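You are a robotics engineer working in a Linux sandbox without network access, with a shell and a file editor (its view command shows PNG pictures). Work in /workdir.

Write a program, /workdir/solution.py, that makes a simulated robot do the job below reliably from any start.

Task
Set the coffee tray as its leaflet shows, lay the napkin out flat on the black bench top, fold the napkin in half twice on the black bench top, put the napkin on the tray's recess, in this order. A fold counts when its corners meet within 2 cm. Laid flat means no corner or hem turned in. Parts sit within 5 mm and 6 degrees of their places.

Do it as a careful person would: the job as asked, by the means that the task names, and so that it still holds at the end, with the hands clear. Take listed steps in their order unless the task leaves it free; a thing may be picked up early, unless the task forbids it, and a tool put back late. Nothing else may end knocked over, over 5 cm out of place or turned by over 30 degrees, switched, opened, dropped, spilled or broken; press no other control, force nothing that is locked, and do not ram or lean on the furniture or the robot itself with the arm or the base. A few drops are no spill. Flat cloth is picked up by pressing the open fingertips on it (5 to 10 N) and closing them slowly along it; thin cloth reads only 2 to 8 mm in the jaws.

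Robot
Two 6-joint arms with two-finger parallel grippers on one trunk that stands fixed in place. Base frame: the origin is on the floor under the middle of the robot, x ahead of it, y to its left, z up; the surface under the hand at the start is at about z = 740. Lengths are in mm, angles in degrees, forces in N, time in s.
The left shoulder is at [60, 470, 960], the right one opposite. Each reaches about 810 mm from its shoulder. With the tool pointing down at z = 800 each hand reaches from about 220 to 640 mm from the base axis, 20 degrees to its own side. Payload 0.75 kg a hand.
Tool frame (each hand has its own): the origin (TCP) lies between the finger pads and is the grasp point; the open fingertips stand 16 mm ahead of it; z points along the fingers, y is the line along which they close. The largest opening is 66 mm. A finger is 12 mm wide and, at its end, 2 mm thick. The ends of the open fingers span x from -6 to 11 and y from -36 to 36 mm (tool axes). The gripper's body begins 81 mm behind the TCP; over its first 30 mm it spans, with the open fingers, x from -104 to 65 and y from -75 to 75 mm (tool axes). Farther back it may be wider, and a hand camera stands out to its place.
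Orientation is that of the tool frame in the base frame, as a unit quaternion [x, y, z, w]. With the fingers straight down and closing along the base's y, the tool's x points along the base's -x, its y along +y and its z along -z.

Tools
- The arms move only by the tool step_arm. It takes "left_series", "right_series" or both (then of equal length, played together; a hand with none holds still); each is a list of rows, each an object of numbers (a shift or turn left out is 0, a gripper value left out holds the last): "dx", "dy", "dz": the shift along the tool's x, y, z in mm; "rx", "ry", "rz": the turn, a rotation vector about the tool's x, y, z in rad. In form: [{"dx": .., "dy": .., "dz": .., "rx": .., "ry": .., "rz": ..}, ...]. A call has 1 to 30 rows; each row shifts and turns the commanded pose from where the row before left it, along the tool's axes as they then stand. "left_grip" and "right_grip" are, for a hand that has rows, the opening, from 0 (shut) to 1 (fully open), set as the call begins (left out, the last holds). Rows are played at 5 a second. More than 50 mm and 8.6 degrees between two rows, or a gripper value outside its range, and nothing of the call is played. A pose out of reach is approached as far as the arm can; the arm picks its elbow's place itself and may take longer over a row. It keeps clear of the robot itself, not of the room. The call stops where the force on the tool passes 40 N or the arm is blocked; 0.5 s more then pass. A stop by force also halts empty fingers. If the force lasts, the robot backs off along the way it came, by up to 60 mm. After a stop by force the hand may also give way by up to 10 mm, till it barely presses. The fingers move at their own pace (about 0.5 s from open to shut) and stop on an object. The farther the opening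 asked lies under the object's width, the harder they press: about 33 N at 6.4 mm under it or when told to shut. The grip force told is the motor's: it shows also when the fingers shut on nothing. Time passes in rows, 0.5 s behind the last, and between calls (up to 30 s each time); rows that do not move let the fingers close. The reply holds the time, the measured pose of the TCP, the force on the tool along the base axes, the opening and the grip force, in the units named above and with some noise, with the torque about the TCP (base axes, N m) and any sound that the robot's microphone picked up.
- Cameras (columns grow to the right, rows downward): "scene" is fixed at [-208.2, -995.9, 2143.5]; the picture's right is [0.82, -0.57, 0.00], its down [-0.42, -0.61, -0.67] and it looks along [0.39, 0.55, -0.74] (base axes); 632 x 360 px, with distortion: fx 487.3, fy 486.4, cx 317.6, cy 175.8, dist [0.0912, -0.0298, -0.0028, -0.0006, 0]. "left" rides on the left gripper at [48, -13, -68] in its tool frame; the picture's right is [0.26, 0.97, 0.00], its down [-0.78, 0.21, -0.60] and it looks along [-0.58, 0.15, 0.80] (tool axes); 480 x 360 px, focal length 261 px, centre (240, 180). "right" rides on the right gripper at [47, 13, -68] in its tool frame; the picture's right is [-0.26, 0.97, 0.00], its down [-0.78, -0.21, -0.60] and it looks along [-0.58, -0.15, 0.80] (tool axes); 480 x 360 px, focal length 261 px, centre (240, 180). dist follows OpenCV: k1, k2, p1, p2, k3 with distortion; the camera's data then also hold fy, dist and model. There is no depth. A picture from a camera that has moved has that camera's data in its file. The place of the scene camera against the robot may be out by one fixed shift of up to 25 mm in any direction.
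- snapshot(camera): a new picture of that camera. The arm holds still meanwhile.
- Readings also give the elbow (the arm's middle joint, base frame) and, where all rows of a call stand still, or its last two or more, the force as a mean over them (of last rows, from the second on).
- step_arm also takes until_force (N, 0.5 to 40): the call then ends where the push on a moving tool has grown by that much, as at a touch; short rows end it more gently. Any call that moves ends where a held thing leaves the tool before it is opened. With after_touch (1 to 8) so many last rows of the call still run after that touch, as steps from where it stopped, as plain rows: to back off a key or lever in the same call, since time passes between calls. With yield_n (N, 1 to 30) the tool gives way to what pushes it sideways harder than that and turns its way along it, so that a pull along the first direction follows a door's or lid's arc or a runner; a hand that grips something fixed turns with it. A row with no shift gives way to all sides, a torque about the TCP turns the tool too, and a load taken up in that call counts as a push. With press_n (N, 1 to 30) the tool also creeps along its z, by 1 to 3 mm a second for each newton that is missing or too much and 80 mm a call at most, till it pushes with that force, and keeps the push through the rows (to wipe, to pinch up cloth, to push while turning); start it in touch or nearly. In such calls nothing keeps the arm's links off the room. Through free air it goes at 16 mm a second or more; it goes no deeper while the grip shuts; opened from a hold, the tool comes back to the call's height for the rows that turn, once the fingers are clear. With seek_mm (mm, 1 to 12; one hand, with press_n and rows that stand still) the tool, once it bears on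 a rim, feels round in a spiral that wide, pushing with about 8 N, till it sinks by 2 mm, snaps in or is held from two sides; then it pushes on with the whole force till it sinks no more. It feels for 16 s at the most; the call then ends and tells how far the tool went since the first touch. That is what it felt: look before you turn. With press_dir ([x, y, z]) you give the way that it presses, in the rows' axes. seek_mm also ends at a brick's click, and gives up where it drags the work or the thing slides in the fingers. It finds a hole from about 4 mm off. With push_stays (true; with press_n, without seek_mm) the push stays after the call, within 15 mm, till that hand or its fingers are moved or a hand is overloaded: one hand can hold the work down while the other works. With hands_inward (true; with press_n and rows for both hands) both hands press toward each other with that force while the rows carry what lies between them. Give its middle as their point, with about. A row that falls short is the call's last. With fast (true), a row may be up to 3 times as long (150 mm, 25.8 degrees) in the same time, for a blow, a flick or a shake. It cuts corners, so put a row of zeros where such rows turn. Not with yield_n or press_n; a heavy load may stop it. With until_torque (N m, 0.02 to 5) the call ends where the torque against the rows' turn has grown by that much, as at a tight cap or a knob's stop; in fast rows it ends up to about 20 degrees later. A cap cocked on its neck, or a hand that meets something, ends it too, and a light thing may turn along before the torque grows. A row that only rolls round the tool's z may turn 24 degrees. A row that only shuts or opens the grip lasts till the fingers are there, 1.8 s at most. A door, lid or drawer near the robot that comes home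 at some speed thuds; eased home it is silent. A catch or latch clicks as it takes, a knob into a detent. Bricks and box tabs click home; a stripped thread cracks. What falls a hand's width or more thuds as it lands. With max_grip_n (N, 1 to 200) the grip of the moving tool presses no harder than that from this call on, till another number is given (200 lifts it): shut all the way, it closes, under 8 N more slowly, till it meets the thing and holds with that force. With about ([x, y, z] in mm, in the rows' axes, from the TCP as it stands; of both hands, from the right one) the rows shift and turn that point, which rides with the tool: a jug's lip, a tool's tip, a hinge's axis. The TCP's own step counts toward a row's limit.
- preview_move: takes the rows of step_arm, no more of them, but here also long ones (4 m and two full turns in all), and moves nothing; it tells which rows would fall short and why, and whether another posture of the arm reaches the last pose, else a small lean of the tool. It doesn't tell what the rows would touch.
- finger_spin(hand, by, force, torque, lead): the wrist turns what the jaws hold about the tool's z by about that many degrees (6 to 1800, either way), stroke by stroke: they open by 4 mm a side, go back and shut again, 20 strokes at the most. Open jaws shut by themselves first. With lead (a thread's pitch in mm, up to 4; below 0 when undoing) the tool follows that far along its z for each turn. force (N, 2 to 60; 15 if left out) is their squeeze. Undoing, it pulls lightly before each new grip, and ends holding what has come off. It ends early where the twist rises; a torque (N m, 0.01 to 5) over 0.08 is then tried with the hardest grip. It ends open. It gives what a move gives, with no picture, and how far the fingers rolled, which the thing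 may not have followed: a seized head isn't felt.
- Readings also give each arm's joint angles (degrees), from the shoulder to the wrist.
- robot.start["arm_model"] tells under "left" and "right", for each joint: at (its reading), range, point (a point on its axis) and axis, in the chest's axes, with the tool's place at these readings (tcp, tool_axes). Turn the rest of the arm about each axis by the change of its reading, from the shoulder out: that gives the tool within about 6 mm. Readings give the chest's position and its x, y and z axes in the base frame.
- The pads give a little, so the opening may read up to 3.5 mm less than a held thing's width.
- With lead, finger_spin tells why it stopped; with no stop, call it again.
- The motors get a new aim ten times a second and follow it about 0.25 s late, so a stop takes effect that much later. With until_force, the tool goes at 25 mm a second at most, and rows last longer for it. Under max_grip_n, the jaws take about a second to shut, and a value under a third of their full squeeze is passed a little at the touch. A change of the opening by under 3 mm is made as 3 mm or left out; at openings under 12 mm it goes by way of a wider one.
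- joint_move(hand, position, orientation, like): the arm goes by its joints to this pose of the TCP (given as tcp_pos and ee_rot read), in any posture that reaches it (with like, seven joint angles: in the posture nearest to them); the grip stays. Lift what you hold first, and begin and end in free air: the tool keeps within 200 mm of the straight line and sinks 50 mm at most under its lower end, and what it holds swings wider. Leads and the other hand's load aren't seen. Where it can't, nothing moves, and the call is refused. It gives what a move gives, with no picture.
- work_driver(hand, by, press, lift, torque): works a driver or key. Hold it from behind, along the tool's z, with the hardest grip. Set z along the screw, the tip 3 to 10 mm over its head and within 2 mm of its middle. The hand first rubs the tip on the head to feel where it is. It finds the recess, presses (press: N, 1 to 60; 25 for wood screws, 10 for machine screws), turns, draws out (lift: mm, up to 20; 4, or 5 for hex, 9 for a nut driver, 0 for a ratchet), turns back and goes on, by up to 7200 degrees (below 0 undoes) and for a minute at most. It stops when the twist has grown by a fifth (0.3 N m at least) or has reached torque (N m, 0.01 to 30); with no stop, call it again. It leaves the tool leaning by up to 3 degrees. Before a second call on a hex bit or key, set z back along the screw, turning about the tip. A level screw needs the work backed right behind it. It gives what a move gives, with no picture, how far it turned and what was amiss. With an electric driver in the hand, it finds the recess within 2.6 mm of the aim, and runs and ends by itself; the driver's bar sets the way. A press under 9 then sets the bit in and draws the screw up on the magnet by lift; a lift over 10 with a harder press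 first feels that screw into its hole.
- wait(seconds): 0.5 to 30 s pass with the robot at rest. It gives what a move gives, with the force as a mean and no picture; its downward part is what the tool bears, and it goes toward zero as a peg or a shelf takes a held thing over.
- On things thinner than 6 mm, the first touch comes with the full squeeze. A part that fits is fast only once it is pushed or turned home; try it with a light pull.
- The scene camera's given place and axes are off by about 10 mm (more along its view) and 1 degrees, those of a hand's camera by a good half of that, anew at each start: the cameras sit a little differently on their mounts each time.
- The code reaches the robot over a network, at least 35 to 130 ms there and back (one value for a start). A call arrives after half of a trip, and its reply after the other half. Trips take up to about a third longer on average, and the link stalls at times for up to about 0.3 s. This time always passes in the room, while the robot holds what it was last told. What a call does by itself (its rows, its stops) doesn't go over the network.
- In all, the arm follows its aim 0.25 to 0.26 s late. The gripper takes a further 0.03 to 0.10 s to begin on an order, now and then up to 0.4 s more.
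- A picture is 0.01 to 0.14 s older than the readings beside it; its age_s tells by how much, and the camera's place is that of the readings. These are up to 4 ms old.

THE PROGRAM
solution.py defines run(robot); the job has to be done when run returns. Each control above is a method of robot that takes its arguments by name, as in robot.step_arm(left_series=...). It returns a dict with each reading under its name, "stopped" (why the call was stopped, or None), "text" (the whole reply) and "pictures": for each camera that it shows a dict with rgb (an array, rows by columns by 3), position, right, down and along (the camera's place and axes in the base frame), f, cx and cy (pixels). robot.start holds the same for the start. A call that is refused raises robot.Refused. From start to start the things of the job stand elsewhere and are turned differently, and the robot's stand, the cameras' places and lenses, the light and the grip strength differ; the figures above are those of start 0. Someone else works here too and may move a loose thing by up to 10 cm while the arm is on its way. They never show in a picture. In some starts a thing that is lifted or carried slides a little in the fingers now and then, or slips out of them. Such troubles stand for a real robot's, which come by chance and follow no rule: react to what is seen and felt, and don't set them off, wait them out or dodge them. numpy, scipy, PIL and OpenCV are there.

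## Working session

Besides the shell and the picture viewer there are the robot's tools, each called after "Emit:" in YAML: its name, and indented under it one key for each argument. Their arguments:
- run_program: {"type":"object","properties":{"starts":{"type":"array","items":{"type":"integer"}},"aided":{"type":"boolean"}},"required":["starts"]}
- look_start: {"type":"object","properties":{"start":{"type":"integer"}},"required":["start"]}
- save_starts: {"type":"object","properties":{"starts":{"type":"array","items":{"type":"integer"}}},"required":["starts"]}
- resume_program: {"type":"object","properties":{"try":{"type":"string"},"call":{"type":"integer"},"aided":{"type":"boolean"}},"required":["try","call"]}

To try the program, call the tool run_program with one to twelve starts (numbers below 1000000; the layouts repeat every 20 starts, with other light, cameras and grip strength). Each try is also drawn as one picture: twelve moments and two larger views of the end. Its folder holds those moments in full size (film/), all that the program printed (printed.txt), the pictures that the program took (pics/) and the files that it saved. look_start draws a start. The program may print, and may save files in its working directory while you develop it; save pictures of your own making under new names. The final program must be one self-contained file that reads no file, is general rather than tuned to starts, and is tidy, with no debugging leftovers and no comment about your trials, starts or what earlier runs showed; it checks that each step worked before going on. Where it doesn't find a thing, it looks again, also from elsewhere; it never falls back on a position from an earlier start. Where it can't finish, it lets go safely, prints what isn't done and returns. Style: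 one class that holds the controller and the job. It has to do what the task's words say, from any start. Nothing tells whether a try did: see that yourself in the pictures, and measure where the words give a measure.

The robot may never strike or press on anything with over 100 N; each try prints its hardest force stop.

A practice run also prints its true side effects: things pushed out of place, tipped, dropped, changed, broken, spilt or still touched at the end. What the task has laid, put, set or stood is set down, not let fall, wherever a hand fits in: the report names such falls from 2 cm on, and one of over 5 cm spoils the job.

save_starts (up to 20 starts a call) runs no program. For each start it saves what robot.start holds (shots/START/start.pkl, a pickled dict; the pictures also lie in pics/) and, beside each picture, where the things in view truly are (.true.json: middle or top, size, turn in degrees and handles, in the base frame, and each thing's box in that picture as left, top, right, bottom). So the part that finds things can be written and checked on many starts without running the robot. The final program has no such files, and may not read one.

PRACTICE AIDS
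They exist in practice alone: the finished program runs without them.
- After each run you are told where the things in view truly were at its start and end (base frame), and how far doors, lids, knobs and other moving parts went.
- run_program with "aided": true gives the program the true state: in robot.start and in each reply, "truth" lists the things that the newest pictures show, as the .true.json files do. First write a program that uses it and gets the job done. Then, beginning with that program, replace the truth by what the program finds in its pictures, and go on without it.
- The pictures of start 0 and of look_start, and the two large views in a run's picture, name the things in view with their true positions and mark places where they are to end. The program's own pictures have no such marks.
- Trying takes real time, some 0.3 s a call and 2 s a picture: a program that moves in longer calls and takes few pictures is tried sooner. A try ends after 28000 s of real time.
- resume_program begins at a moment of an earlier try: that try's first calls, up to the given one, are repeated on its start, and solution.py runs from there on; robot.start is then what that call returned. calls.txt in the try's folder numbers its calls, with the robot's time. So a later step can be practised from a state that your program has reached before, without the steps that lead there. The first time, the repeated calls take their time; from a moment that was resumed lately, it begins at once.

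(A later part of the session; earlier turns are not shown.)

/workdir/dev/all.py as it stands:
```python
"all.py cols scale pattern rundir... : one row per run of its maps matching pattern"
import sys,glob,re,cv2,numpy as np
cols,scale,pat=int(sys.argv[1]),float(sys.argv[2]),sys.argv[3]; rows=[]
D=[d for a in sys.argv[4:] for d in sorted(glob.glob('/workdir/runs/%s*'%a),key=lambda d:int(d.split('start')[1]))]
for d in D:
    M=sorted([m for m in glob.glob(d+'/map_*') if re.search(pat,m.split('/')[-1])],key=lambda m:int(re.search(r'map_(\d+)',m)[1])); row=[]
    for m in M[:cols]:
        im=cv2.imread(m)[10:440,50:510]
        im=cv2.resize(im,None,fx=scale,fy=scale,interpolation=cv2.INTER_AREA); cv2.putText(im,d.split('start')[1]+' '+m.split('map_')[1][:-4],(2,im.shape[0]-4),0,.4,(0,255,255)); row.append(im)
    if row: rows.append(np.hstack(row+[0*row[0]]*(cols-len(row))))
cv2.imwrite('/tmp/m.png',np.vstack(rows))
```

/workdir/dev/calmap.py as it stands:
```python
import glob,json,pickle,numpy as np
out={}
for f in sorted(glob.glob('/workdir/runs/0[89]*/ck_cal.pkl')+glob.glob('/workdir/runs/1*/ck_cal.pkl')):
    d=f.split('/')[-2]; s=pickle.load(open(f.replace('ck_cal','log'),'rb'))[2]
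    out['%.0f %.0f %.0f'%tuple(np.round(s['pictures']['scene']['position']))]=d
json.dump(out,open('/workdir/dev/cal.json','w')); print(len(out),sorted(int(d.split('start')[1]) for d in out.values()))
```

Emit:
run_program:
  starts: [0,1,2,3,4,5,7,10,11,12,6,9]
  aided: true

```text
start 0: the program ran to its end; ended at 336 s after 173 calls; force stops 0; side effects: none; picture: runs/089_start0/film.png
truly, at the start (base frame, mm): small water glass middle [610.0, -238.0, 776.0], turned -57.0 degrees; brass candle dish middle [503.0, -238.0, 746.0], turned -80.0 degrees; mini pumpkin middle [724.0, -266.0, 763.0], turned -94.0 degrees; red sugar pot middle [415.0, -242.0, 759.0], turned -90.0 degrees; little cream jug middle [333.0, -235.0, 766.0], turned -163.0 degrees; little saucer middle [381.0, -321.0, 748.0], turned -96.0 degrees; green coffee cup middle [298.0, -318.0, 765.0], turned -84.0 degrees; wooden sugar lid middle [482.0, -319.0, 753.0], turned -84.0 degrees; night light candle middle [590.0, -313.0, 751.0], turned -112.0 degrees; napkin middle [500.0, 206.0, 757.0], its own corners [[496.0, 313.0, 742.0], [491.0, 222.0, 740.0], [450.0, 119.0, 741.0], [461.0, 116.0, 743.0]], 21% lying open; black bench top top [545.0, 33.0, 740.0], turned 90.0 degrees; tray's recess top [391.0, -72.0, 748.0], turned -90.0 degrees; oak coffee tray middle [460.0, -72.0, 749.0], turned -90.0 degrees; raffia spool middle [395.0, -435.0, 754.0], turned -90.0 degrees; pin frog middle [315.0, -435.0, 750.0], turned -90.0 degrees; stem tape middle [475.0, -435.0, 749.0], turned -90.0 degrees
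truly, at the end (base frame, mm): small water glass middle [610.0, -238.0, 776.0], turned -57.0 degrees; brass candle dish middle [503.0, -238.0, 746.0], turned -80.0 degrees; mini pumpkin middle [724.0, -266.0, 763.0], turned -94.0 degrees; red sugar pot middle [415.0, -242.0, 759.0], turned -90.0 degrees; little cream jug middle [333.0, -235.0, 766.0], turned -163.0 degrees; little saucer middle [381.0, -321.0, 748.0], turned -96.0 degrees; green coffee cup middle [298.0, -318.0, 765.0], turned -84.0 degrees; wooden sugar lid middle [482.0, -319.0, 753.0], turned -84.0 degrees; night light candle middle [590.0, -313.0, 751.0], turned -112.0 degrees; napkin middle [486.0, 182.0, 742.0], its own corners [[349.0, 43.0, 761.0], [604.0, 82.0, 743.0], [627.0, 334.0, 742.0], [334.0, 316.0, 742.0]], 94% lying open; black bench top top [545.0, 33.0, 740.0], turned 90.0 degrees; tray's recess top [391.0, -72.0, 748.0], turned -90.0 degrees; pin frog middle [315.0, -435.0, 750.0], turned -90.0 degrees; raffia spool middle [395.0, -435.0, 754.0], turned -90.0 degrees; brown box right front ear middle [317.0, -592.0, 741.0], turned to -0.0 degrees (shut 90.0, open 0.0); brown box inner wall middle [430.0, -532.0, 741.0], turned to -0.0 degrees (shut 90.0, open 0.0)
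truly, parts that move: brown box right front ear turns from 90 (shut) to 0 (open) degrees: -0 at the start, -0 to -0 on the way, -0 at the end; brown box inner wall turns from 90 (shut) to 0 (open) degrees: -0 at the start, -0 to -0 on the way, -0 at the end

start 1: the program ran to its end; ended at 362 s after 180 calls; force stops 0; side effects: ct napkin is still touched; picture: runs/089_start1/film.png
truly, at the start (base frame, mm): small water glass middle [688.0, -274.0, 776.0], turned 17.0 degrees; brass candle dish middle [511.0, -239.0, 746.0], turned -103.0 degrees; mini pumpkin middle [604.0, -284.0, 763.0], turned -176.0 degrees; red sugar pot middle [408.0, -233.0, 759.0], turned -177.0 degrees; little cream jug middle [331.0, -224.0, 766.0], turned -93.0 degrees; little saucer middle [389.0, -319.0, 748.0], turned 1.0 degrees; green coffee cup middle [307.0, -320.0, 765.0], turned -90.0 degrees; wooden sugar lid middle [465.0, -320.0, 753.0], turned -90.0 degrees; night light candle middle [530.0, -308.0, 751.0], turned -99.0 degrees; napkin middle [443.0, 202.0, 761.0], its own corners [[493.0, 308.0, 741.0], [439.0, 227.0, 741.0], [359.0, 118.0, 741.0], [485.0, 200.0, 760.0]], 23% lying open; black bench top top [545.0, 33.0, 740.0], turned 90.0 degrees; tray's recess top [391.0, -72.0, 748.0], turned -90.0 degrees; oak coffee tray middle [460.0, -72.0, 749.0], turned -90.0 degrees; raffia spool middle [395.0, -435.0, 754.0], turned -90.0 degrees; pin frog middle [315.0, -435.0, 750.0], turned -90.0 degrees; stem tape middle [475.0, -435.0, 749.0], turned -90.0 degrees
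truly, at the end (base frame, mm): small water glass middle [688.0, -274.0, 776.0], turned 17.0 degrees; brass candle dish middle [511.0, -239.0, 746.0], turned -103.0 degrees; red sugar pot middle [408.0, -233.0, 759.0], turned -177.0 degrees; little cream jug middle [331.0, -224.0, 766.0], turned -93.0 degrees; little saucer middle [389.0, -319.0, 748.0], turned 1.0 degrees; green coffee cup middle [307.0, -320.0, 765.0], turned -90.0 degrees; napkin middle [427.0, 91.0, 751.0], its own corners [[574.0, 92.0, 743.0], [358.0, 157.0, 756.0], [246.0, 54.0, 745.0], [498.0, 140.0, 741.0]], 42% lying open; black bench top top [545.0, 33.0, 740.0], turned 90.0 degrees; oak coffee tray middle [460.0, -72.0, 749.0], turned -90.0 degrees; tray leaflet middle [745.0, 220.0, 873.0], turned -89.0 degrees
truly, parts that move: brown box right front ear turns from 90 (shut) to 0 (open) degrees: -0 at the start, -0 to -0 on the way, -0 at the end; brown box inner wall turns from 90 (shut) to 0 (open) degrees: -0 at the start, -0 to -0 on the way, -0 at the end

start 2: the program ran to its end; ended at 337 s after 182 calls; force stops 0; side effects: none; picture: runs/089_start2/film.png
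truly, at the start (base frame, mm): small water glass middle [723.0, -265.0, 776.0], turned 140.0 degrees; brass candle dish middle [681.0, -425.0, 746.0], turned 75.0 degrees; mini pumpkin middle [696.0, -350.0, 763.0], turned 99.0 degrees; red sugar pot middle [354.0, -461.0, 759.0], turned -77.0 degrees; little cream jug middle [536.0, -343.0, 766.0], turned 96.0 degrees; little saucer middle [430.0, -359.0, 748.0], turned 71.0 degrees; green coffee cup middle [300.0, -361.0, 765.0], turned -79.0 degrees; wooden sugar lid middle [494.0, -455.0, 753.0], turned -147.0 degrees; night light candle middle [602.0, -407.0, 751.0], turned 108.0 degrees; napkin middle [416.0, 140.0, 760.0], its own corners [[466.0, 237.0, 741.0], [413.0, 145.0, 741.0], [336.0, 71.0, 741.0], [308.0, 143.0, 741.0]], 22% lying open; black bench top top [545.0, -67.0, 740.0], turned 90.0 degrees; tray's recess top [391.0, -172.0, 748.0], turned -90.0 degrees; oak coffee tray middle [460.0, -172.0, 749.0], turned -90.0 degrees; pin frog middle [315.0, -535.0, 750.0], turned -90.0 degrees; raffia spool middle [395.0, -535.0, 754.0], turned -90.0 degrees; stem tape middle [475.0, -535.0, 749.0], turned -90.0 degrees
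truly, at the end (base frame, mm): small water glass middle [723.0, -265.0, 776.0], turned 140.0 degrees; brass candle dish middle [681.0, -425.0, 746.0], turned 75.0 degrees; mini pumpkin middle [696.0, -350.0, 763.0], turned 99.0 degrees; red sugar pot middle [354.0, -461.0, 759.0], turned -77.0 degrees; little cream jug middle [536.0, -343.0, 766.0], turned 96.0 degrees; little saucer middle [430.0, -359.0, 748.0], turned 71.0 degrees; green coffee cup middle [300.0, -361.0, 765.0], turned -79.0 degrees; wooden sugar lid middle [494.0, -455.0, 753.0], turned -147.0 degrees; night light candle middle [602.0, -407.0, 751.0], turned 108.0 degrees; napkin middle [464.0, 124.0, 742.0], its own corners [[606.0, 273.0, 746.0], [582.0, 8.0, 743.0], [319.0, -19.0, 750.0], [320.0, 265.0, 741.0]], 96% lying open; black bench top top [545.0, -67.0, 740.0], turned 90.0 degrees; tray's recess top [391.0, -172.0, 748.0], turned -90.0 degrees; pin frog middle [315.0, -535.0, 750.0], turned -90.0 degrees; raffia spool middle [395.0, -535.0, 754.0], turned -90.0 degrees; stem tape middle [475.0, -535.0, 749.0], turned -90.0 degrees; oak coffee tray middle [460.0, -172.0, 749.0], turned -90.0 degrees
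truly, parts that move: brown box inner wall turns from 90 (shut) to 0 (open) degrees: -0 at the start, -0 to -0 on the way, -0 at the end

start 3: the program ran to its end; ended at 377 s after 182 calls; force stops 0; side effects: none; picture: runs/089_start3/film.png
truly, at the start (base frame, mm): small water glass middle [720.0, -286.0, 776.0], turned -63.0 degrees; brass candle dish middle [595.0, -343.0, 746.0], turned 164.0 degrees; mini pumpkin middle [755.0, -382.0, 763.0], turned -146.0 degrees; red sugar pot middle [467.0, -345.0, 759.0], turned -162.0 degrees; little cream jug middle [367.0, -344.0, 766.0], turned -61.0 degrees; little saucer middle [387.0, -420.0, 748.0], turned -90.0 degrees; green coffee cup middle [287.0, -413.0, 765.0], turned -95.0 degrees; wooden sugar lid middle [465.0, -420.0, 753.0], turned -90.0 degrees; night light candle middle [578.0, -421.0, 751.0], turned 58.0 degrees; napkin middle [404.0, 101.0, 757.0], its own corners [[471.0, 205.0, 748.0], [407.0, 130.0, 741.0], [288.0, 36.0, 741.0], [438.0, 72.0, 760.0]], 24% lying open; black bench top top [545.0, -67.0, 740.0], turned 90.0 degrees; tray's recess top [391.0, -172.0, 748.0], turned -90.0 degrees; raffia spool middle [395.0, -535.0, 754.0], turned -90.0 degrees; pin frog middle [315.0, -535.0, 750.0], turned -90.0 degrees; stem tape middle [475.0, -535.0, 749.0], turned -90.0 degrees; oak coffee tray middle [460.0, -172.0, 749.0], turned -90.0 degrees
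truly, at the end (base frame, mm): small water glass middle [720.0, -286.0, 776.0], turned -63.0 degrees; brass candle dish middle [595.0, -343.0, 746.0], turned 164.0 degrees; mini pumpkin middle [755.0, -382.0, 763.0], turned -146.0 degrees; red sugar pot middle [467.0, -345.0, 759.0], turned -162.0 degrees; little cream jug middle [367.0, -344.0, 766.0], turned -61.0 degrees; little saucer middle [387.0, -420.0, 748.0], turned -90.0 degrees; green coffee cup middle [287.0, -413.0, 765.0], turned -95.0 degrees; wooden sugar lid middle [465.0, -420.0, 753.0], turned -90.0 degrees; night light candle middle [578.0, -421.0, 751.0], turned 58.0 degrees; napkin middle [433.0, 135.0, 752.0], its own corners [[301.0, 114.0, 741.0], [409.0, 76.0, 750.0], [595.0, 275.0, 747.0], [422.0, 84.0, 741.0]], 34% lying open; black bench top top [545.0, -67.0, 740.0], turned 90.0 degrees; tray's recess top [391.0, -172.0, 748.0], turned -90.0 degrees; pin frog middle [315.0, -535.0, 750.0], turned -90.0 degrees; raffia spool middle [395.0, -535.0, 754.0], turned -90.0 degrees; stem tape middle [475.0, -535.0, 749.0], turned -90.0 degrees; brown box inner wall middle [430.0, -632.0, 741.0], turned to -0.0 degrees (shut 90.0, open 0.0)
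truly, parts that move: brown box inner wall turns from 90 (shut) to 0 (open) degrees: -0 at the start, -0 to -0 on the way, -0 at the end

start 4: the program ran to its end; ended at 363 s after 183 calls; force stops 0; side effects: ct napkin is still touched; picture: runs/089_start4/film.png
truly, at the start (base frame, mm): small water glass middle [683.0, -231.0, 776.0], turned 0.0 degrees; brass candle dish middle [420.0, -241.0, 746.0], turned -72.0 degrees; mini pumpkin middle [682.0, -311.0, 763.0], turned -70.0 degrees; red sugar pot middle [596.0, -243.0, 759.0], turned 176.0 degrees; little cream jug middle [295.0, -237.0, 766.0], turned -77.0 degrees; little saucer middle [389.0, -357.0, 748.0], turned -179.0 degrees; green coffee cup middle [300.0, -314.0, 765.0], turned -94.0 degrees; wooden sugar lid middle [507.0, -251.0, 753.0], turned -83.0 degrees; night light candle middle [527.0, -328.0, 751.0], turned -95.0 degrees; napkin middle [486.0, 178.0, 761.0], its own corners [[517.0, 292.0, 745.0], [486.0, 199.0, 741.0], [412.0, 49.0, 741.0], [525.0, 215.0, 771.0]], 26% lying open; black bench top top [545.0, 33.0, 740.0], turned 90.0 degrees; tray's recess top [391.0, -72.0, 748.0], turned -90.0 degrees; oak coffee tray middle [460.0, -72.0, 749.0], turned -90.0 degrees; raffia spool middle [395.0, -435.0, 754.0], turned -90.0 degrees; pin frog middle [315.0, -435.0, 750.0], turned -90.0 degrees; stem tape middle [475.0, -435.0, 749.0], turned -90.0 degrees
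truly, at the end (base frame, mm): small water glass middle [683.0, -231.0, 776.0], turned 0.0 degrees; brass candle dish middle [420.0, -241.0, 746.0], turned -72.0 degrees; little cream jug middle [295.0, -237.0, 766.0], turned -77.0 degrees; little saucer middle [389.0, -357.0, 748.0], turned -179.0 degrees; green coffee cup middle [300.0, -314.0, 765.0], turned -94.0 degrees; wooden sugar lid middle [507.0, -251.0, 753.0], turned -83.0 degrees; night light candle middle [527.0, -328.0, 751.0], turned -95.0 degrees; napkin middle [444.0, 99.0, 751.0], its own corners [[612.0, 106.0, 741.0], [480.0, 71.0, 752.0], [286.0, 0.0, 784.0], [392.0, 252.0, 741.0]], 52% lying open; black bench top top [545.0, 33.0, 740.0], turned 90.0 degrees; oak coffee tray middle [460.0, -72.0, 749.0], turned -90.0 degrees; tray leaflet middle [739.0, 213.0, 873.0], turned -90.0 degrees
truly, parts that move: brown box right front ear turns from 90 (shut) to 0 (open) degrees: -0 at the start, -0 to -0 on the way, -0 at the end; brown box inner wall turns from 90 (shut) to 0 (open) degrees: -0 at the start, -0 to -0 on the way, -0 at the end

start 5: the program ran to its end; ended at 387 s after 181 calls; force stops 0; side effects: none; picture: runs/089_start5/film.png
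truly, at the start (base frame, mm): small water glass middle [592.0, -371.0, 776.0], turned -83.0 degrees; brass candle dish middle [503.0, -337.0, 746.0], turned -104.0 degrees; mini pumpkin middle [707.0, -294.0, 763.0], turned 153.0 degrees; red sugar pot middle [420.0, -341.0, 759.0], turned -178.0 degrees; little cream jug middle [336.0, -332.0, 766.0], turned -57.0 degrees; little saucer middle [422.0, -421.0, 748.0], turned -30.0 degrees; green coffee cup middle [322.0, -438.0, 765.0], turned -36.0 degrees; wooden sugar lid middle [747.0, -380.0, 753.0], turned -152.0 degrees; night light candle middle [532.0, -440.0, 751.0], turned 93.0 degrees; napkin middle [428.0, 58.0, 759.0], its own corners [[449.0, 180.0, 742.0], [434.0, 80.0, 741.0], [342.0, -50.0, 741.0], [469.0, 58.0, 751.0]], 22% lying open; black bench top top [545.0, -67.0, 740.0], turned 90.0 degrees; tray's recess top [391.0, -172.0, 748.0], turned -90.0 degrees; oak coffee tray middle [460.0, -172.0, 749.0], turned -90.0 degrees; raffia spool middle [395.0, -535.0, 754.0], turned -90.0 degrees; pin frog middle [315.0, -535.0, 750.0], turned -90.0 degrees; stem tape middle [475.0, -535.0, 749.0], turned -90.0 degrees
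truly, at the end (base frame, mm): small water glass middle [592.0, -371.0, 776.0], turned -83.0 degrees; brass candle dish middle [503.0, -337.0, 746.0], turned -104.0 degrees; mini pumpkin middle [707.0, -294.0, 763.0], turned 153.0 degrees; red sugar pot middle [420.0, -341.0, 759.0], turned -178.0 degrees; little cream jug middle [336.0, -332.0, 766.0], turned -57.0 degrees; little saucer middle [422.0, -421.0, 748.0], turned -30.0 degrees; green coffee cup middle [322.0, -438.0, 765.0], turned -36.0 degrees; wooden sugar lid middle [747.0, -380.0, 753.0], turned -152.0 degrees; night light candle middle [532.0, -440.0, 751.0], turned 93.0 degrees; napkin middle [451.0, 159.0, 750.0], its own corners [[425.0, 122.0, 742.0], [520.0, 222.0, 741.0], [392.0, 115.0, 741.0], [326.0, 54.0, 741.0]], 46% lying open; black bench top top [545.0, -67.0, 740.0], turned 90.0 degrees; tray's recess top [391.0, -172.0, 748.0], turned -90.0 degrees; pin frog middle [315.0, -535.0, 750.0], turned -90.0 degrees; raffia spool middle [395.0, -535.0, 754.0], turned -90.0 degrees; stem tape middle [475.0, -535.0, 749.0], turned -90.0 degrees; brown box inner wall middle [430.0, -632.0, 741.0], turned to -0.0 degrees (shut 90.0, open 0.0)
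truly, parts that move: brown box inner wall turns from 90 (shut) to 0 (open) degrees: -0 at the start, -0 to -0 on the way, -0 at the end

start 7: the program ran to its end; ended at 290 s after 183 calls; force stops 8, the hardest at 55 N; side effects: none; picture: runs/089_start7/film.png
truly, at the start (base frame, mm): small water glass middle [581.0, -346.0, 776.0], turned -99.0 degrees; brass candle dish middle [508.0, -340.0, 746.0], turned -91.0 degrees; mini pumpkin middle [552.0, -435.0, 763.0], turned -37.0 degrees; red sugar pot middle [428.0, -341.0, 759.0], turned -105.0 degrees; little cream jug middle [346.0, -338.0, 766.0], turned 2.0 degrees; little saucer middle [395.0, -426.0, 748.0], turned -90.0 degrees; green coffee cup middle [302.0, -416.0, 765.0], turned -82.0 degrees; wooden sugar lid middle [465.0, -420.0, 753.0], turned -90.0 degrees; night light candle middle [730.0, -271.0, 751.0], turned -150.0 degrees; napkin middle [502.0, 84.0, 755.0], its own corners [[531.0, 180.0, 741.0], [486.0, 103.0, 740.0], [418.0, 3.0, 741.0], [510.0, 64.0, 776.0]], 23% lying open; black bench top top [545.0, -67.0, 740.0], turned 90.0 degrees; tray's recess top [391.0, -172.0, 748.0], turned -90.0 degrees; stem tape middle [475.0, -535.0, 749.0], turned -90.0 degrees; raffia spool middle [395.0, -535.0, 754.0], turned -90.0 degrees; votive middle [555.0, -530.0, 753.0], turned -90.0 degrees; oak coffee tray middle [460.0, -172.0, 749.0], turned -90.0 degrees
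truly, at the end (base frame, mm): small water glass middle [581.0, -346.0, 776.0], turned -99.0 degrees; brass candle dish middle [508.0, -340.0, 746.0], turned -91.0 degrees; mini pumpkin middle [552.0, -435.0, 763.0], turned -37.0 degrees; red sugar pot middle [428.0, -341.0, 759.0], turned -105.0 degrees; little cream jug middle [346.0, -338.0, 766.0], turned 2.0 degrees; little saucer middle [395.0, -426.0, 748.0], turned -90.0 degrees; green coffee cup middle [302.0, -416.0, 765.0], turned -82.0 degrees; wooden sugar lid middle [465.0, -420.0, 753.0], turned -90.0 degrees; night light candle middle [730.0, -271.0, 751.0], turned -150.0 degrees; napkin middle [442.0, 144.0, 747.0], its own corners [[606.0, 270.0, 752.0], [386.0, 111.0, 742.0], [293.0, 10.0, 750.0], [428.0, 153.0, 741.0]], 37% lying open; black bench top top [545.0, -67.0, 740.0], turned 90.0 degrees; tray's recess top [391.0, -172.0, 748.0], turned -90.0 degrees; pin frog middle [315.0, -535.0, 750.0], turned -90.0 degrees; raffia spool middle [395.0, -535.0, 754.0], turned -90.0 degrees; stem tape middle [475.0, -535.0, 749.0], turned -90.0 degrees; brown box inner wall middle [430.0, -632.0, 741.0], turned to -0.0 degrees (shut 90.0, open 0.0)
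truly, parts that move: brown box inner wall turns from 90 (shut) to 0 (open) degrees: -0 at the start, -0 to -0 on the way, -0 at the end

start 10: the program ran to its end; ended at 336 s after 185 calls; force stops 0; side effects: ct napkin is still touched; picture: runs/089_start10/film.png
truly, at the start (base frame, mm): small water glass middle [726.0, -261.0, 776.0], turned -103.0 degrees; brass candle dish middle [540.0, -346.0, 746.0], turned -90.0 degrees; mini pumpkin middle [742.0, -385.0, 763.0], turned 83.0 degrees; red sugar pot middle [421.0, -348.0, 759.0], turned -93.0 degrees; little cream jug middle [354.0, -337.0, 766.0], turned -94.0 degrees; little saucer middle [385.0, -422.0, 748.0], turned -94.0 degrees; green coffee cup middle [301.0, -411.0, 765.0], turned -91.0 degrees; wooden sugar lid middle [522.0, -416.0, 753.0], turned -91.0 degrees; night light candle middle [668.0, -339.0, 751.0], turned -65.0 degrees; napkin middle [469.0, 91.0, 759.0], its own corners [[500.0, 200.0, 741.0], [495.0, 104.0, 741.0], [382.0, -4.0, 741.0], [414.0, 21.0, 744.0]], 22% lying open; black bench top top [545.0, -67.0, 740.0], turned 90.0 degrees; tray's recess top [391.0, -172.0, 748.0], turned -90.0 degrees; oak coffee tray middle [460.0, -172.0, 749.0], turned -90.0 degrees; raffia spool middle [395.0, -535.0, 754.0], turned -90.0 degrees; pin frog middle [315.0, -535.0, 750.0], turned -90.0 degrees; stem tape middle [475.0, -535.0, 749.0], turned -90.0 degrees
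truly, at the end (base frame, mm): small water glass middle [726.0, -261.0, 776.0], turned -103.0 degrees; brass candle dish middle [540.0, -346.0, 746.0], turned -90.0 degrees; mini pumpkin middle [742.0, -385.0, 763.0], turned 83.0 degrees; red sugar pot middle [421.0, -348.0, 759.0], turned -93.0 degrees; little cream jug middle [354.0, -337.0, 766.0], turned -94.0 degrees; little saucer middle [385.0, -422.0, 748.0], turned -94.0 degrees; green coffee cup middle [301.0, -411.0, 765.0], turned -91.0 degrees; wooden sugar lid middle [522.0, -416.0, 753.0], turned -91.0 degrees; night light candle middle [668.0, -339.0, 751.0], turned -65.0 degrees; napkin middle [410.0, 132.0, 753.0], its own corners [[271.0, 209.0, 741.0], [543.0, 208.0, 741.0], [529.0, -13.0, 741.0], [313.0, 29.0, 754.0]], 66% lying open; black bench top top [545.0, -67.0, 740.0], turned 90.0 degrees; tray's recess top [391.0, -172.0, 748.0], turned -90.0 degrees; oak coffee tray middle [460.0, -172.0, 749.0], turned -90.0 degrees; tray leaflet middle [743.0, 92.0, 873.0], turned -91.0 degrees
truly, parts that move: brown box inner wall turns from 90 (shut) to 0 (open) degrees: -0 at the start, -0 to -0 on the way, -0 at the end; brown box right front ear turns from 90 (shut) to 0 (open) degrees: -0 at the start, -0 to -0 on the way, -0 at the end

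start 11: the program ran to its end; ended at 372 s after 182 calls; force stops 0; side effects: ct napkin is still touched; picture: runs/089_start11/film.png
truly, at the start (base frame, mm): small water glass middle [676.0, -197.0, 776.0], turned -16.0 degrees; brass candle dish middle [748.0, -299.0, 746.0], turned 82.0 degrees; mini pumpkin middle [646.0, -283.0, 763.0], turned 15.0 degrees; red sugar pot middle [425.0, -241.0, 759.0], turned -103.0 degrees; little cream jug middle [337.0, -238.0, 766.0], turned -3.0 degrees; little saucer middle [387.0, -320.0, 748.0], turned -90.0 degrees; green coffee cup middle [307.0, -320.0, 765.0], turned -90.0 degrees; wooden sugar lid middle [466.0, -327.0, 753.0], turned -95.0 degrees; night light candle middle [532.0, -295.0, 751.0], turned 102.0 degrees; napkin middle [461.0, 221.0, 756.0], its own corners [[462.0, 345.0, 745.0], [453.0, 248.0, 741.0], [408.0, 118.0, 741.0], [457.0, 208.0, 758.0]], 23% lying open; black bench top top [545.0, 33.0, 740.0], turned 90.0 degrees; tray's recess top [391.0, -72.0, 748.0], turned -90.0 degrees; oak coffee tray middle [460.0, -72.0, 749.0], turned -90.0 degrees; raffia spool middle [395.0, -435.0, 754.0], turned -90.0 degrees; stem tape middle [475.0, -435.0, 749.0], turned -90.0 degrees; pin frog middle [315.0, -435.0, 750.0], turned -90.0 degrees
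truly, at the end (base frame, mm): small water glass middle [676.0, -197.0, 776.0], turned -16.0 degrees; brass candle dish middle [748.0, -299.0, 746.0], turned 82.0 degrees; mini pumpkin middle [646.0, -283.0, 763.0], turned 15.0 degrees; red sugar pot middle [425.0, -241.0, 759.0], turned -103.0 degrees; little cream jug middle [337.0, -238.0, 766.0], turned -3.0 degrees; little saucer middle [387.0, -320.0, 748.0], turned -90.0 degrees; green coffee cup middle [307.0, -320.0, 765.0], turned -90.0 degrees; wooden sugar lid middle [466.0, -327.0, 753.0], turned -95.0 degrees; night light candle middle [532.0, -295.0, 751.0], turned 102.0 degrees; napkin middle [403.0, 138.0, 753.0], its own corners [[464.0, 213.0, 756.0], [491.0, 46.0, 746.0], [282.0, 16.0, 790.0], [327.0, 250.0, 755.0]], 53% lying open; black bench top top [545.0, 33.0, 740.0], turned 90.0 degrees; oak coffee tray middle [461.0, -75.0, 749.0], turned -91.0 degrees; tray leaflet middle [745.0, 206.0, 873.0], turned -89.0 degrees
truly, parts that move: brown box right front ear turns from 90 (shut) to 0 (open) degrees: -0 at the start, -0 to -0 on the way, -0 at the end; brown box inner wall turns from 90 (shut) to 0 (open) degrees: -0 at the start, -0 to -0 on the way, -0 at the end

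start 12: the program ran to its end; ended at 376 s after 179 calls; force stops 0; side effects: none; picture: runs/089_start12/film.png
truly, at the start (base frame, mm): small water glass middle [565.0, -245.0, 776.0], turned -92.0 degrees; brass candle dish middle [499.0, -237.0, 746.0], turned 3.0 degrees; mini pumpkin middle [736.0, -313.0, 763.0], turned -95.0 degrees; red sugar pot middle [415.0, -242.0, 759.0], turned -90.0 degrees; little saucer middle [410.0, -313.0, 748.0], turned -178.0 degrees; green coffee cup middle [307.0, -320.0, 765.0], turned -90.0 degrees; wooden sugar lid middle [631.0, -323.0, 753.0], turned -55.0 degrees; night light candle middle [636.0, -227.0, 751.0], turned -1.0 degrees; napkin middle [457.0, 214.0, 756.0], its own corners [[531.0, 308.0, 741.0], [468.0, 239.0, 741.0], [313.0, 178.0, 752.0], [492.0, 195.0, 751.0]], 27% lying open; black bench top top [545.0, 33.0, 740.0], turned 90.0 degrees; tray's recess top [391.0, -72.0, 748.0], turned -90.0 degrees; raffia spool middle [395.0, -435.0, 754.0], turned -90.0 degrees; oak coffee tray middle [460.0, -72.0, 749.0], turned -90.0 degrees; pin frog middle [315.0, -435.0, 750.0], turned -90.0 degrees; stem tape middle [475.0, -435.0, 749.0], turned -90.0 degrees; votive middle [555.0, -430.0, 753.0], turned -90.0 degrees
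truly, at the end (base frame, mm): small water glass middle [565.0, -245.0, 776.0], turned -92.0 degrees; brass candle dish middle [499.0, -237.0, 746.0], turned 3.0 degrees; mini pumpkin middle [736.0, -313.0, 763.0], turned -95.0 degrees; red sugar pot middle [415.0, -242.0, 759.0], turned -90.0 degrees; little cream jug middle [308.0, -231.0, 766.0], turned -127.0 degrees; little saucer middle [410.0, -313.0, 748.0], turned -178.0 degrees; green coffee cup middle [307.0, -320.0, 765.0], turned -90.0 degrees; wooden sugar lid middle [631.0, -323.0, 753.0], turned -55.0 degrees; night light candle middle [636.0, -227.0, 751.0], turned -1.0 degrees; napkin middle [443.0, 230.0, 752.0], its own corners [[601.0, 314.0, 742.0], [465.0, 202.0, 765.0], [335.0, 133.0, 741.0], [394.0, 111.0, 749.0]], 33% lying open; black bench top top [545.0, 33.0, 740.0], turned 90.0 degrees; tray's recess top [391.0, -72.0, 748.0], turned -90.0 degrees; pin frog middle [315.0, -435.0, 750.0], turned -90.0 degrees; raffia spool middle [395.0, -435.0, 754.0], turned -90.0 degrees; brown box right front ear middle [317.0, -592.0, 741.0], turned to -0.0 degrees (shut 90.0, open 0.0); brown box inner wall middle [430.0, -532.0, 741.0], turned to -0.0 degrees (shut 90.0, open 0.0)
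truly, parts that move: brown box right front ear turns from 90 (shut) to 0 (open) degrees: -0 at the start, -0 to -0 on the way, -0 at the end; brown box inner wall turns from 90 (shut) to 0 (open) degrees: -0 at the start, -0 to -0 on the way, -0 at the end; brown box wall top turns from 90 (shut) to 0 (open) degrees: -0 at the start, -0 to -0 on the way, -0 at the end; brown box front wall turns from 90 (shut) to 0 (open) degrees: -0 at the start, -0 to -0 on the way, -0 at the end

start 6: the program ran to its end; ended at 404 s after 182 calls; force stops 0; side effects: ct napkin is still touched; picture: runs/089_start6/film.png
truly, at the start (base frame, mm): small water glass middle [548.0, -233.0, 776.0], turned -114.0 degrees; brass candle dish middle [656.0, -239.0, 746.0], turned 157.0 degrees; mini pumpkin middle [730.0, -250.0, 763.0], turned -97.0 degrees; red sugar pot middle [460.0, -245.0, 759.0], turned 172.0 degrees; little cream jug middle [291.0, -229.0, 766.0], turned -66.0 degrees; little saucer middle [441.0, -350.0, 748.0], turned 59.0 degrees; green coffee cup middle [289.0, -347.0, 765.0], turned -51.0 degrees; wooden sugar lid middle [369.0, -231.0, 753.0], turned 95.0 degrees; night light candle middle [563.0, -305.0, 751.0], turned -78.0 degrees; napkin middle [435.0, 245.0, 759.0], its own corners [[498.0, 324.0, 748.0], [430.0, 254.0, 741.0], [379.0, 155.0, 741.0], [449.0, 191.0, 750.0]], 19% lying open; black bench top top [545.0, 33.0, 740.0], turned 90.0 degrees; tray's recess top [391.0, -72.0, 748.0], turned -90.0 degrees; oak coffee tray middle [460.0, -72.0, 749.0], turned -90.0 degrees; raffia spool middle [395.0, -435.0, 754.0], turned -90.0 degrees; pin frog middle [315.0, -435.0, 750.0], turned -90.0 degrees; stem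 tape middle [475.0, -435.0, 749.0], turned -90.0 degrees
truly, at the end (base frame, mm): small water glass middle [548.0, -233.0, 776.0], turned -114.0 degrees; brass candle dish middle [656.0, -239.0, 746.0], turned 157.0 degrees; mini pumpkin middle [730.0, -250.0, 763.0], turned -97.0 degrees; little saucer middle [441.0, -350.0, 748.0], turned 59.0 degrees; green coffee cup middle [289.0, -347.0, 765.0], turned -51.0 degrees; wooden sugar lid middle [369.0, -231.0, 753.0], turned 95.0 degrees; napkin middle [391.0, 168.0, 750.0], its own corners [[254.0, 209.0, 768.0], [440.0, 218.0, 741.0], [512.0, 187.0, 741.0], [296.0, 140.0, 741.0]], 33% lying open; black bench top top [545.0, 33.0, 740.0], turned 90.0 degrees; tray's recess top [391.0, -72.0, 748.0], turned -90.0 degrees; oak coffee tray middle [460.0, -72.0, 749.0], turned -90.0 degrees; tray leaflet middle [739.0, 213.0, 873.0], turned -90.0 degrees
truly, parts that move: brown box inner wall turns from 90 (shut) to 0 (open) degrees: -0 at the start, -0 to -0 on the way, -0 at the end; brown box right front ear turns from 90 (shut) to 0 (open) degrees: -0 at the start, -0 to -0 on the way, -0 at the end

start 9: the program ran to its end; ended at 374 s after 185 calls; force stops 1, the hardest at 44 N; side effects: none; picture: runs/089_start9/film.png
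truly, at the start (base frame, mm): small water glass middle [655.0, -232.0, 776.0], turned 85.0 degrees; brass candle dish middle [545.0, -262.0, 746.0], turned -76.0 degrees; mini pumpkin middle [637.0, -310.0, 763.0], turned 86.0 degrees; red sugar pot middle [436.0, -243.0, 759.0], turned -80.0 degrees; little cream jug middle [318.0, -225.0, 766.0], turned 0.0 degrees; little saucer middle [377.0, -318.0, 748.0], turned -89.0 degrees; green coffee cup middle [287.0, -314.0, 765.0], turned 41.0 degrees; wooden sugar lid middle [466.0, -325.0, 753.0], turned -92.0 degrees; night light candle middle [563.0, -327.0, 751.0], turned 88.0 degrees; napkin middle [432.0, 214.0, 758.0], its own corners [[474.0, 328.0, 741.0], [439.0, 239.0, 741.0], [337.0, 124.0, 741.0], [447.0, 203.0, 775.0]], 22% lying open; black bench top top [545.0, 33.0, 740.0], turned 90.0 degrees; tray's recess top [391.0, -72.0, 748.0], turned -90.0 degrees; oak coffee tray middle [460.0, -72.0, 749.0], turned -90.0 degrees; raffia spool middle [395.0, -435.0, 754.0], turned -90.0 degrees; pin frog middle [315.0, -435.0, 750.0], turned -90.0 degrees; stem tape middle [475.0, -435.0, 749.0], turned -90.0 degrees
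truly, at the end (base frame, mm): small water glass middle [655.0, -232.0, 776.0], turned 85.0 degrees; brass candle dish middle [545.0, -262.0, 746.0], turned -76.0 degrees; mini pumpkin middle [637.0, -310.0, 763.0], turned 86.0 degrees; red sugar pot middle [436.0, -243.0, 759.0], turned -80.0 degrees; little cream jug middle [318.0, -225.0, 766.0], turned 0.0 degrees; little saucer middle [377.0, -318.0, 748.0], turned -89.0 degrees; green coffee cup middle [287.0, -314.0, 765.0], turned 41.0 degrees; wooden sugar lid middle [466.0, -325.0, 753.0], turned -92.0 degrees; night light candle middle [563.0, -327.0, 751.0], turned 88.0 degrees; napkin middle [462.0, 240.0, 751.0], its own corners [[445.0, 206.0, 741.0], [509.0, 265.0, 741.0], [554.0, 290.0, 741.0], [338.0, 146.0, 741.0]], 34% lying open; black bench top top [545.0, 33.0, 740.0], turned 90.0 degrees; tray's recess top [391.0, -72.0, 748.0], turned -90.0 degrees; pin frog middle [315.0, -435.0, 750.0], turned -90.0 degrees; raffia spool middle [395.0, -435.0, 754.0], turned -90.0 degrees; brown box right front ear middle [317.0, -592.0, 741.0], turned to -0.0 degrees (shut 90.0, open 0.0); brown box inner wall middle [430.0, -532.0, 741.0], turned to -0.0 degrees (shut 90.0, open 0.0)
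truly, parts that move: brown box inner wall turns from 90 (shut) to 0 (open) degrees: -0 at the start, -0 to -0 on the way, -0 at the end; brown box right front ear turns from 90 (shut) to 0 (open) degrees: -0 at the start, -0 to -0 on the way, -0 at the end; brown box front wall turns from 90 (shut) to 0 (open) degrees: -0 at the start, -0 to -0 on the way, -0 at the end; brown box right side turns from 90 (shut) to 0 (open) degrees: -0 at the start, -0 to -0 on the way, -0 at the end; brown box left front ear turns from 90 (shut) to 0 (open) degrees: -0 at the start, -0 to -0 on the way, -0 at the end; brown box right back ear turns from 90 (shut) to 0 (open) degrees: 0 at the start, 0 to 0 on the way, 0 at the end
```

```bash
cd /workdir; python3 dev/calmap.py; python3 dev/seq.py 089 | cut -c1-500; python3 dev/all.py 9 0.38 'survey' 089; grep -h STOPPED runs/089_*/log.txt | cut -c1-200 | head -20
```

```text
14 [0, 1, 2, 3, 4, 5, 6, 7, 9, 10, 11, 12, 13, 33]
start0 ty-72 21/21 @7 K (c3:66) l+ 31/33 @23 K (c2:39) l+ 37/39 @39 r+ (c0:19) 32/37 (c2:24) l+ <S243> 30/35 (c3:45) l+ <T148> 50/53 (c1:11) l+ <S224> 77/82 (c3:32) l+ <T243> 89/90 92/93 @134 d1 96/96 d1 87/88 d3 93/94 RESULT budget
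start1 ty-72 22/23 @7 K (c2:23) l+ 44/45 @23 K (c3:24) l- K (c2:27) l+ 28/32 @48 K (c0:33) l+ 31/34 @64 K (c1:90) l- K (c0:35) l+ 33/35 @89 K (c0:30) l+ 39/41 @106 K (c3:43) l- K (c1:103) l+ 40/41 @132 K (c1:82) l+ 47/47 @149 r+ (c2:34) 42/45 (c0:40) l+ <S243> 41/42 RESULT budget
start10 ty-172 20/22 @7 r+ (c3:9) 19/22 (c1:27) l+ <T138> 40/43 (c1:19) l- (c0:38) l+ <T202> 36/38 38/39 @84 K (c1:20) l+ 42/43 @100 r+ (c3:27) 36/39 (c0:67) l+ <T243> 48/50 (c2:21) l+ <S243> 69/70 (c0:40) l+ <T186> 70/73 (c2:35) l+ <S201> 65/66 RESULT budget
start11 ty-72 22/23 @7 K (c2:30) l+ 34/36 @23 r+ (c0:76) 31/35 (c2:51) l+ <S243> 46/47 (c1:48) l+ <T97> 51/55 (c3:29) l+ <S243> 45/47 (c1:31) l- 47/48 @102 K (c1:27) l+ 33/34 @117 K (c2:48) l+ 28/30 @133 K (c0:87) l+ 31/33 @149 r+ (c3:18) 27/33 (c1:21) l+ <S166> 53/53 RESULT budget
start12 ty-72 25/27 @7 K (c0:27) l+ 33/36 @23 K (c3:91) l+ 32/34 @39 K (c1:86) l+ 32/33 @56 K (c1:77) l+ 30/31 @72 K (c3:86) l+ 37/38 @89 tow 37/38 @103 r+ (c1:72) 31/35 (c2:92) l+ <T229> 41/42 44/44 @145 K (c2:17) l+ 37/39 @162 K (c0:34) l+ 31/33 RESULT budget
start2 ty-172 22/22 @7 K (c2:64) l+ 31/33 @23 r+ (c0:26) 28/32 (c3:33) l+ <S172> 56/57 (c1:14) l- 60/60 @73 K (c0:39) l+ 38/40 @90 r+ (c2:32) 32/37 (c0:93) l+ <T243> 47/50 (c1:32) l+ <S208> 76/80 (c3:30) l+ <T235> 82/87 87/88 @167 d1 96/96 RESULT budget
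start3 ty-172 23/24 @7 K (c0:26) l+ 25/26 @24 K (c0:18) l+ 35/37 @40 r+ (c2:11) 32/37 (c0:106) l+ <S238> 31/35 (c1:26) l+ <T185> 52/54 (c3:26) l- 53/55 @109 K (c3:24) l- K (c0:30) l+ 35/36 @134 K (c2:24) l+ 47/49 @150 K (c0:36) l+ 34/36 @166 K (c2:36) l+ 31/34 RESULT budget
start4 ty-72 24/26 @7 K (c2:31) l+ 40/42 @24 K (c0:40) l+ 35/37 @40 K (c1:15) l- K (c2:35) l+ 41/43 @66 K (c3:52) l- K (c0:35) l+ 41/42 @94 tow 38/41 @108 K (c2:44) l+ 25/26 @123 tow 25/26 @137 K (c0:17) l+ 32/33 @153 r+ (c2:33) 28/32 (c3:41) l+ <S243> 50/52 RESULT budget
start5 ty-172 22/22 @7 K (c0:31) l+ 30/30 @22 K (c2:25) l+ 46/47 @38 K (c2:48) l+ 36/37 @54 r+ (c0:26) 27/34 (c1:51) l- 36/37 @86 K (c0:33) l+ 43/44 @102 K (c2:37) l+ 38/38 @118 K (c2:29) l+ 37/36 @135 K (c3:13) l+ 47/51 @150 K (c1:23) l+ STOP 47/51 @165 K (c1:18) l+ 46/46 RESULT budget
start6 ty-72 16/19 @46 K (c2:31) l+ 48/50 @63 K (c1:28) l+ 47/48 @80 K (c2:102) l+ 39/40 @95 K (c3:75) l+ 37/39 @111 K (c0:54) l- K (c0:19) l+ 31/32 @136 K (c2:32) l+ 33/34 @153 tow 33/35 @166 r+ (c3:51) 31/33 RESULT budget
start7 ty-172 22/23 @7 K (c2:32) l+ 40/42 @23 STOP STOP STOP STOP STOP r- STOP STOP STOP STOP STOP STOP STOP STOP r- STOP STOP STOP STOP STOP STOP STOP r- STOP STOP STOP STOP STOP STOP 41/42 @87 K (c0:31) STOP l+ 43/45 @106 K (c2:41) l+ 33/35 @122 r+ (c0:33) 28/33 (c1:97) l- 32/35 @155 K (c0:38) l+ 36/37 RESULT budget
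start9 ty-72 20/22 @46 r+ (c2:31) 15/21 (c1:21) l+ <T114> STOP 26/27 28/31 @86 K (c0:28) l+ 37/39 @102 K (c3:72) l- K (c1:100) l+ 32/34 @128 r- r- r- 32/34 RESULT budget
 335.9 #158 STOPPED stopped in row 4 (left hand): the held thing left the tool; the commanded pose is now the measured one []
  50.5 #26 STOPPED None ['row 4 (row 4: the arm would meet the other arm; short by 34.0 mm and 4.0 degrees)']
  52.1 #28 STOPPED None ['row 1 (row 1: the arm would meet the other arm; short by 19.0 mm and 2.0 degrees)']
  53.7 #30 STOPPED None ['row 1 (row 1: the arm would meet the other arm; short by 4.0 mm and 0.0 degrees)']
  54.4 #31 STOPPED None ['row 1 (row 1: the arm would meet the other arm; short by 30.0 mm and 6.0 degrees)']
  55.3 #32 STOPPED None ['row 1 (row 1: the arm would meet the other arm; short by 8.0 mm and 1.0 degrees)']
  67.4 #42 STOPPED None ['row 3 (row 3: the arm would meet the other arm; short by 17.0 mm and 0.0 degrees)']
  68.9 #43 STOPPED stopped in row 3 (left hand): the force on the tool passed its limit at 40 N (the readings are from after the stop); the commanded pose is now the measured one []
  71.0 #46 STOPPED None ['row 1 (row 1: the arm would meet the other arm; short by 10.0 mm and 1.0 degrees)']
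  71.9 #47 STOPPED None ['row 1 (row 1: the arm would meet the other arm; short by 24.0 mm and 3.0 degrees)']
  72.7 #48 STOPPED None ['row 1 (row 1: the arm would meet the other arm; short by 10.0 mm and 1.0 degrees)']
  73.5 #49 STOPPED None ['row 1 (row 1: the arm would meet the other arm; short by 34.0 mm and 8.0 degrees)']
  74.3 #50 STOPPED None ['row 1 (row 1: the arm would meet the other arm; short by 8.0 mm and 1.0 degrees)']
  75.1 #51 STOPPED None ['row 1 (row 1: the arm would meet the other arm; short by 19.0 mm and 2.0 degrees)']
  80.6 #55 STOPPED None ['row 1 (row 1: the arm would meet the other arm; short by 32.0 mm and 2.0 degrees)']
  82.1 #56 STOPPED stopped in row 4 (right hand): the force on the tool passed its limit at 55 N (the readings are from after the stop) (hand on the other arm); the commanded pose is now the measured 
  84.3 #59 STOPPED None ['row 1 (row 1: the arm would meet the other arm; short by 5.0 mm and 1.0 degrees)']
  85.1 #60 STOPPED None ['row 1 (row 1: the arm would meet the other arm; short by 24.0 mm and 3.0 degrees)']
  86.0 #61 STOPPED None ['row 1 (row 1: the arm would meet the other arm; short by 9.0 mm and 1.0 degrees)']
  86.8 #62 STOPPED None ['row 1 (row 1: the arm would meet the other arm; short by 33.0 mm and 7.0 degrees)']
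```

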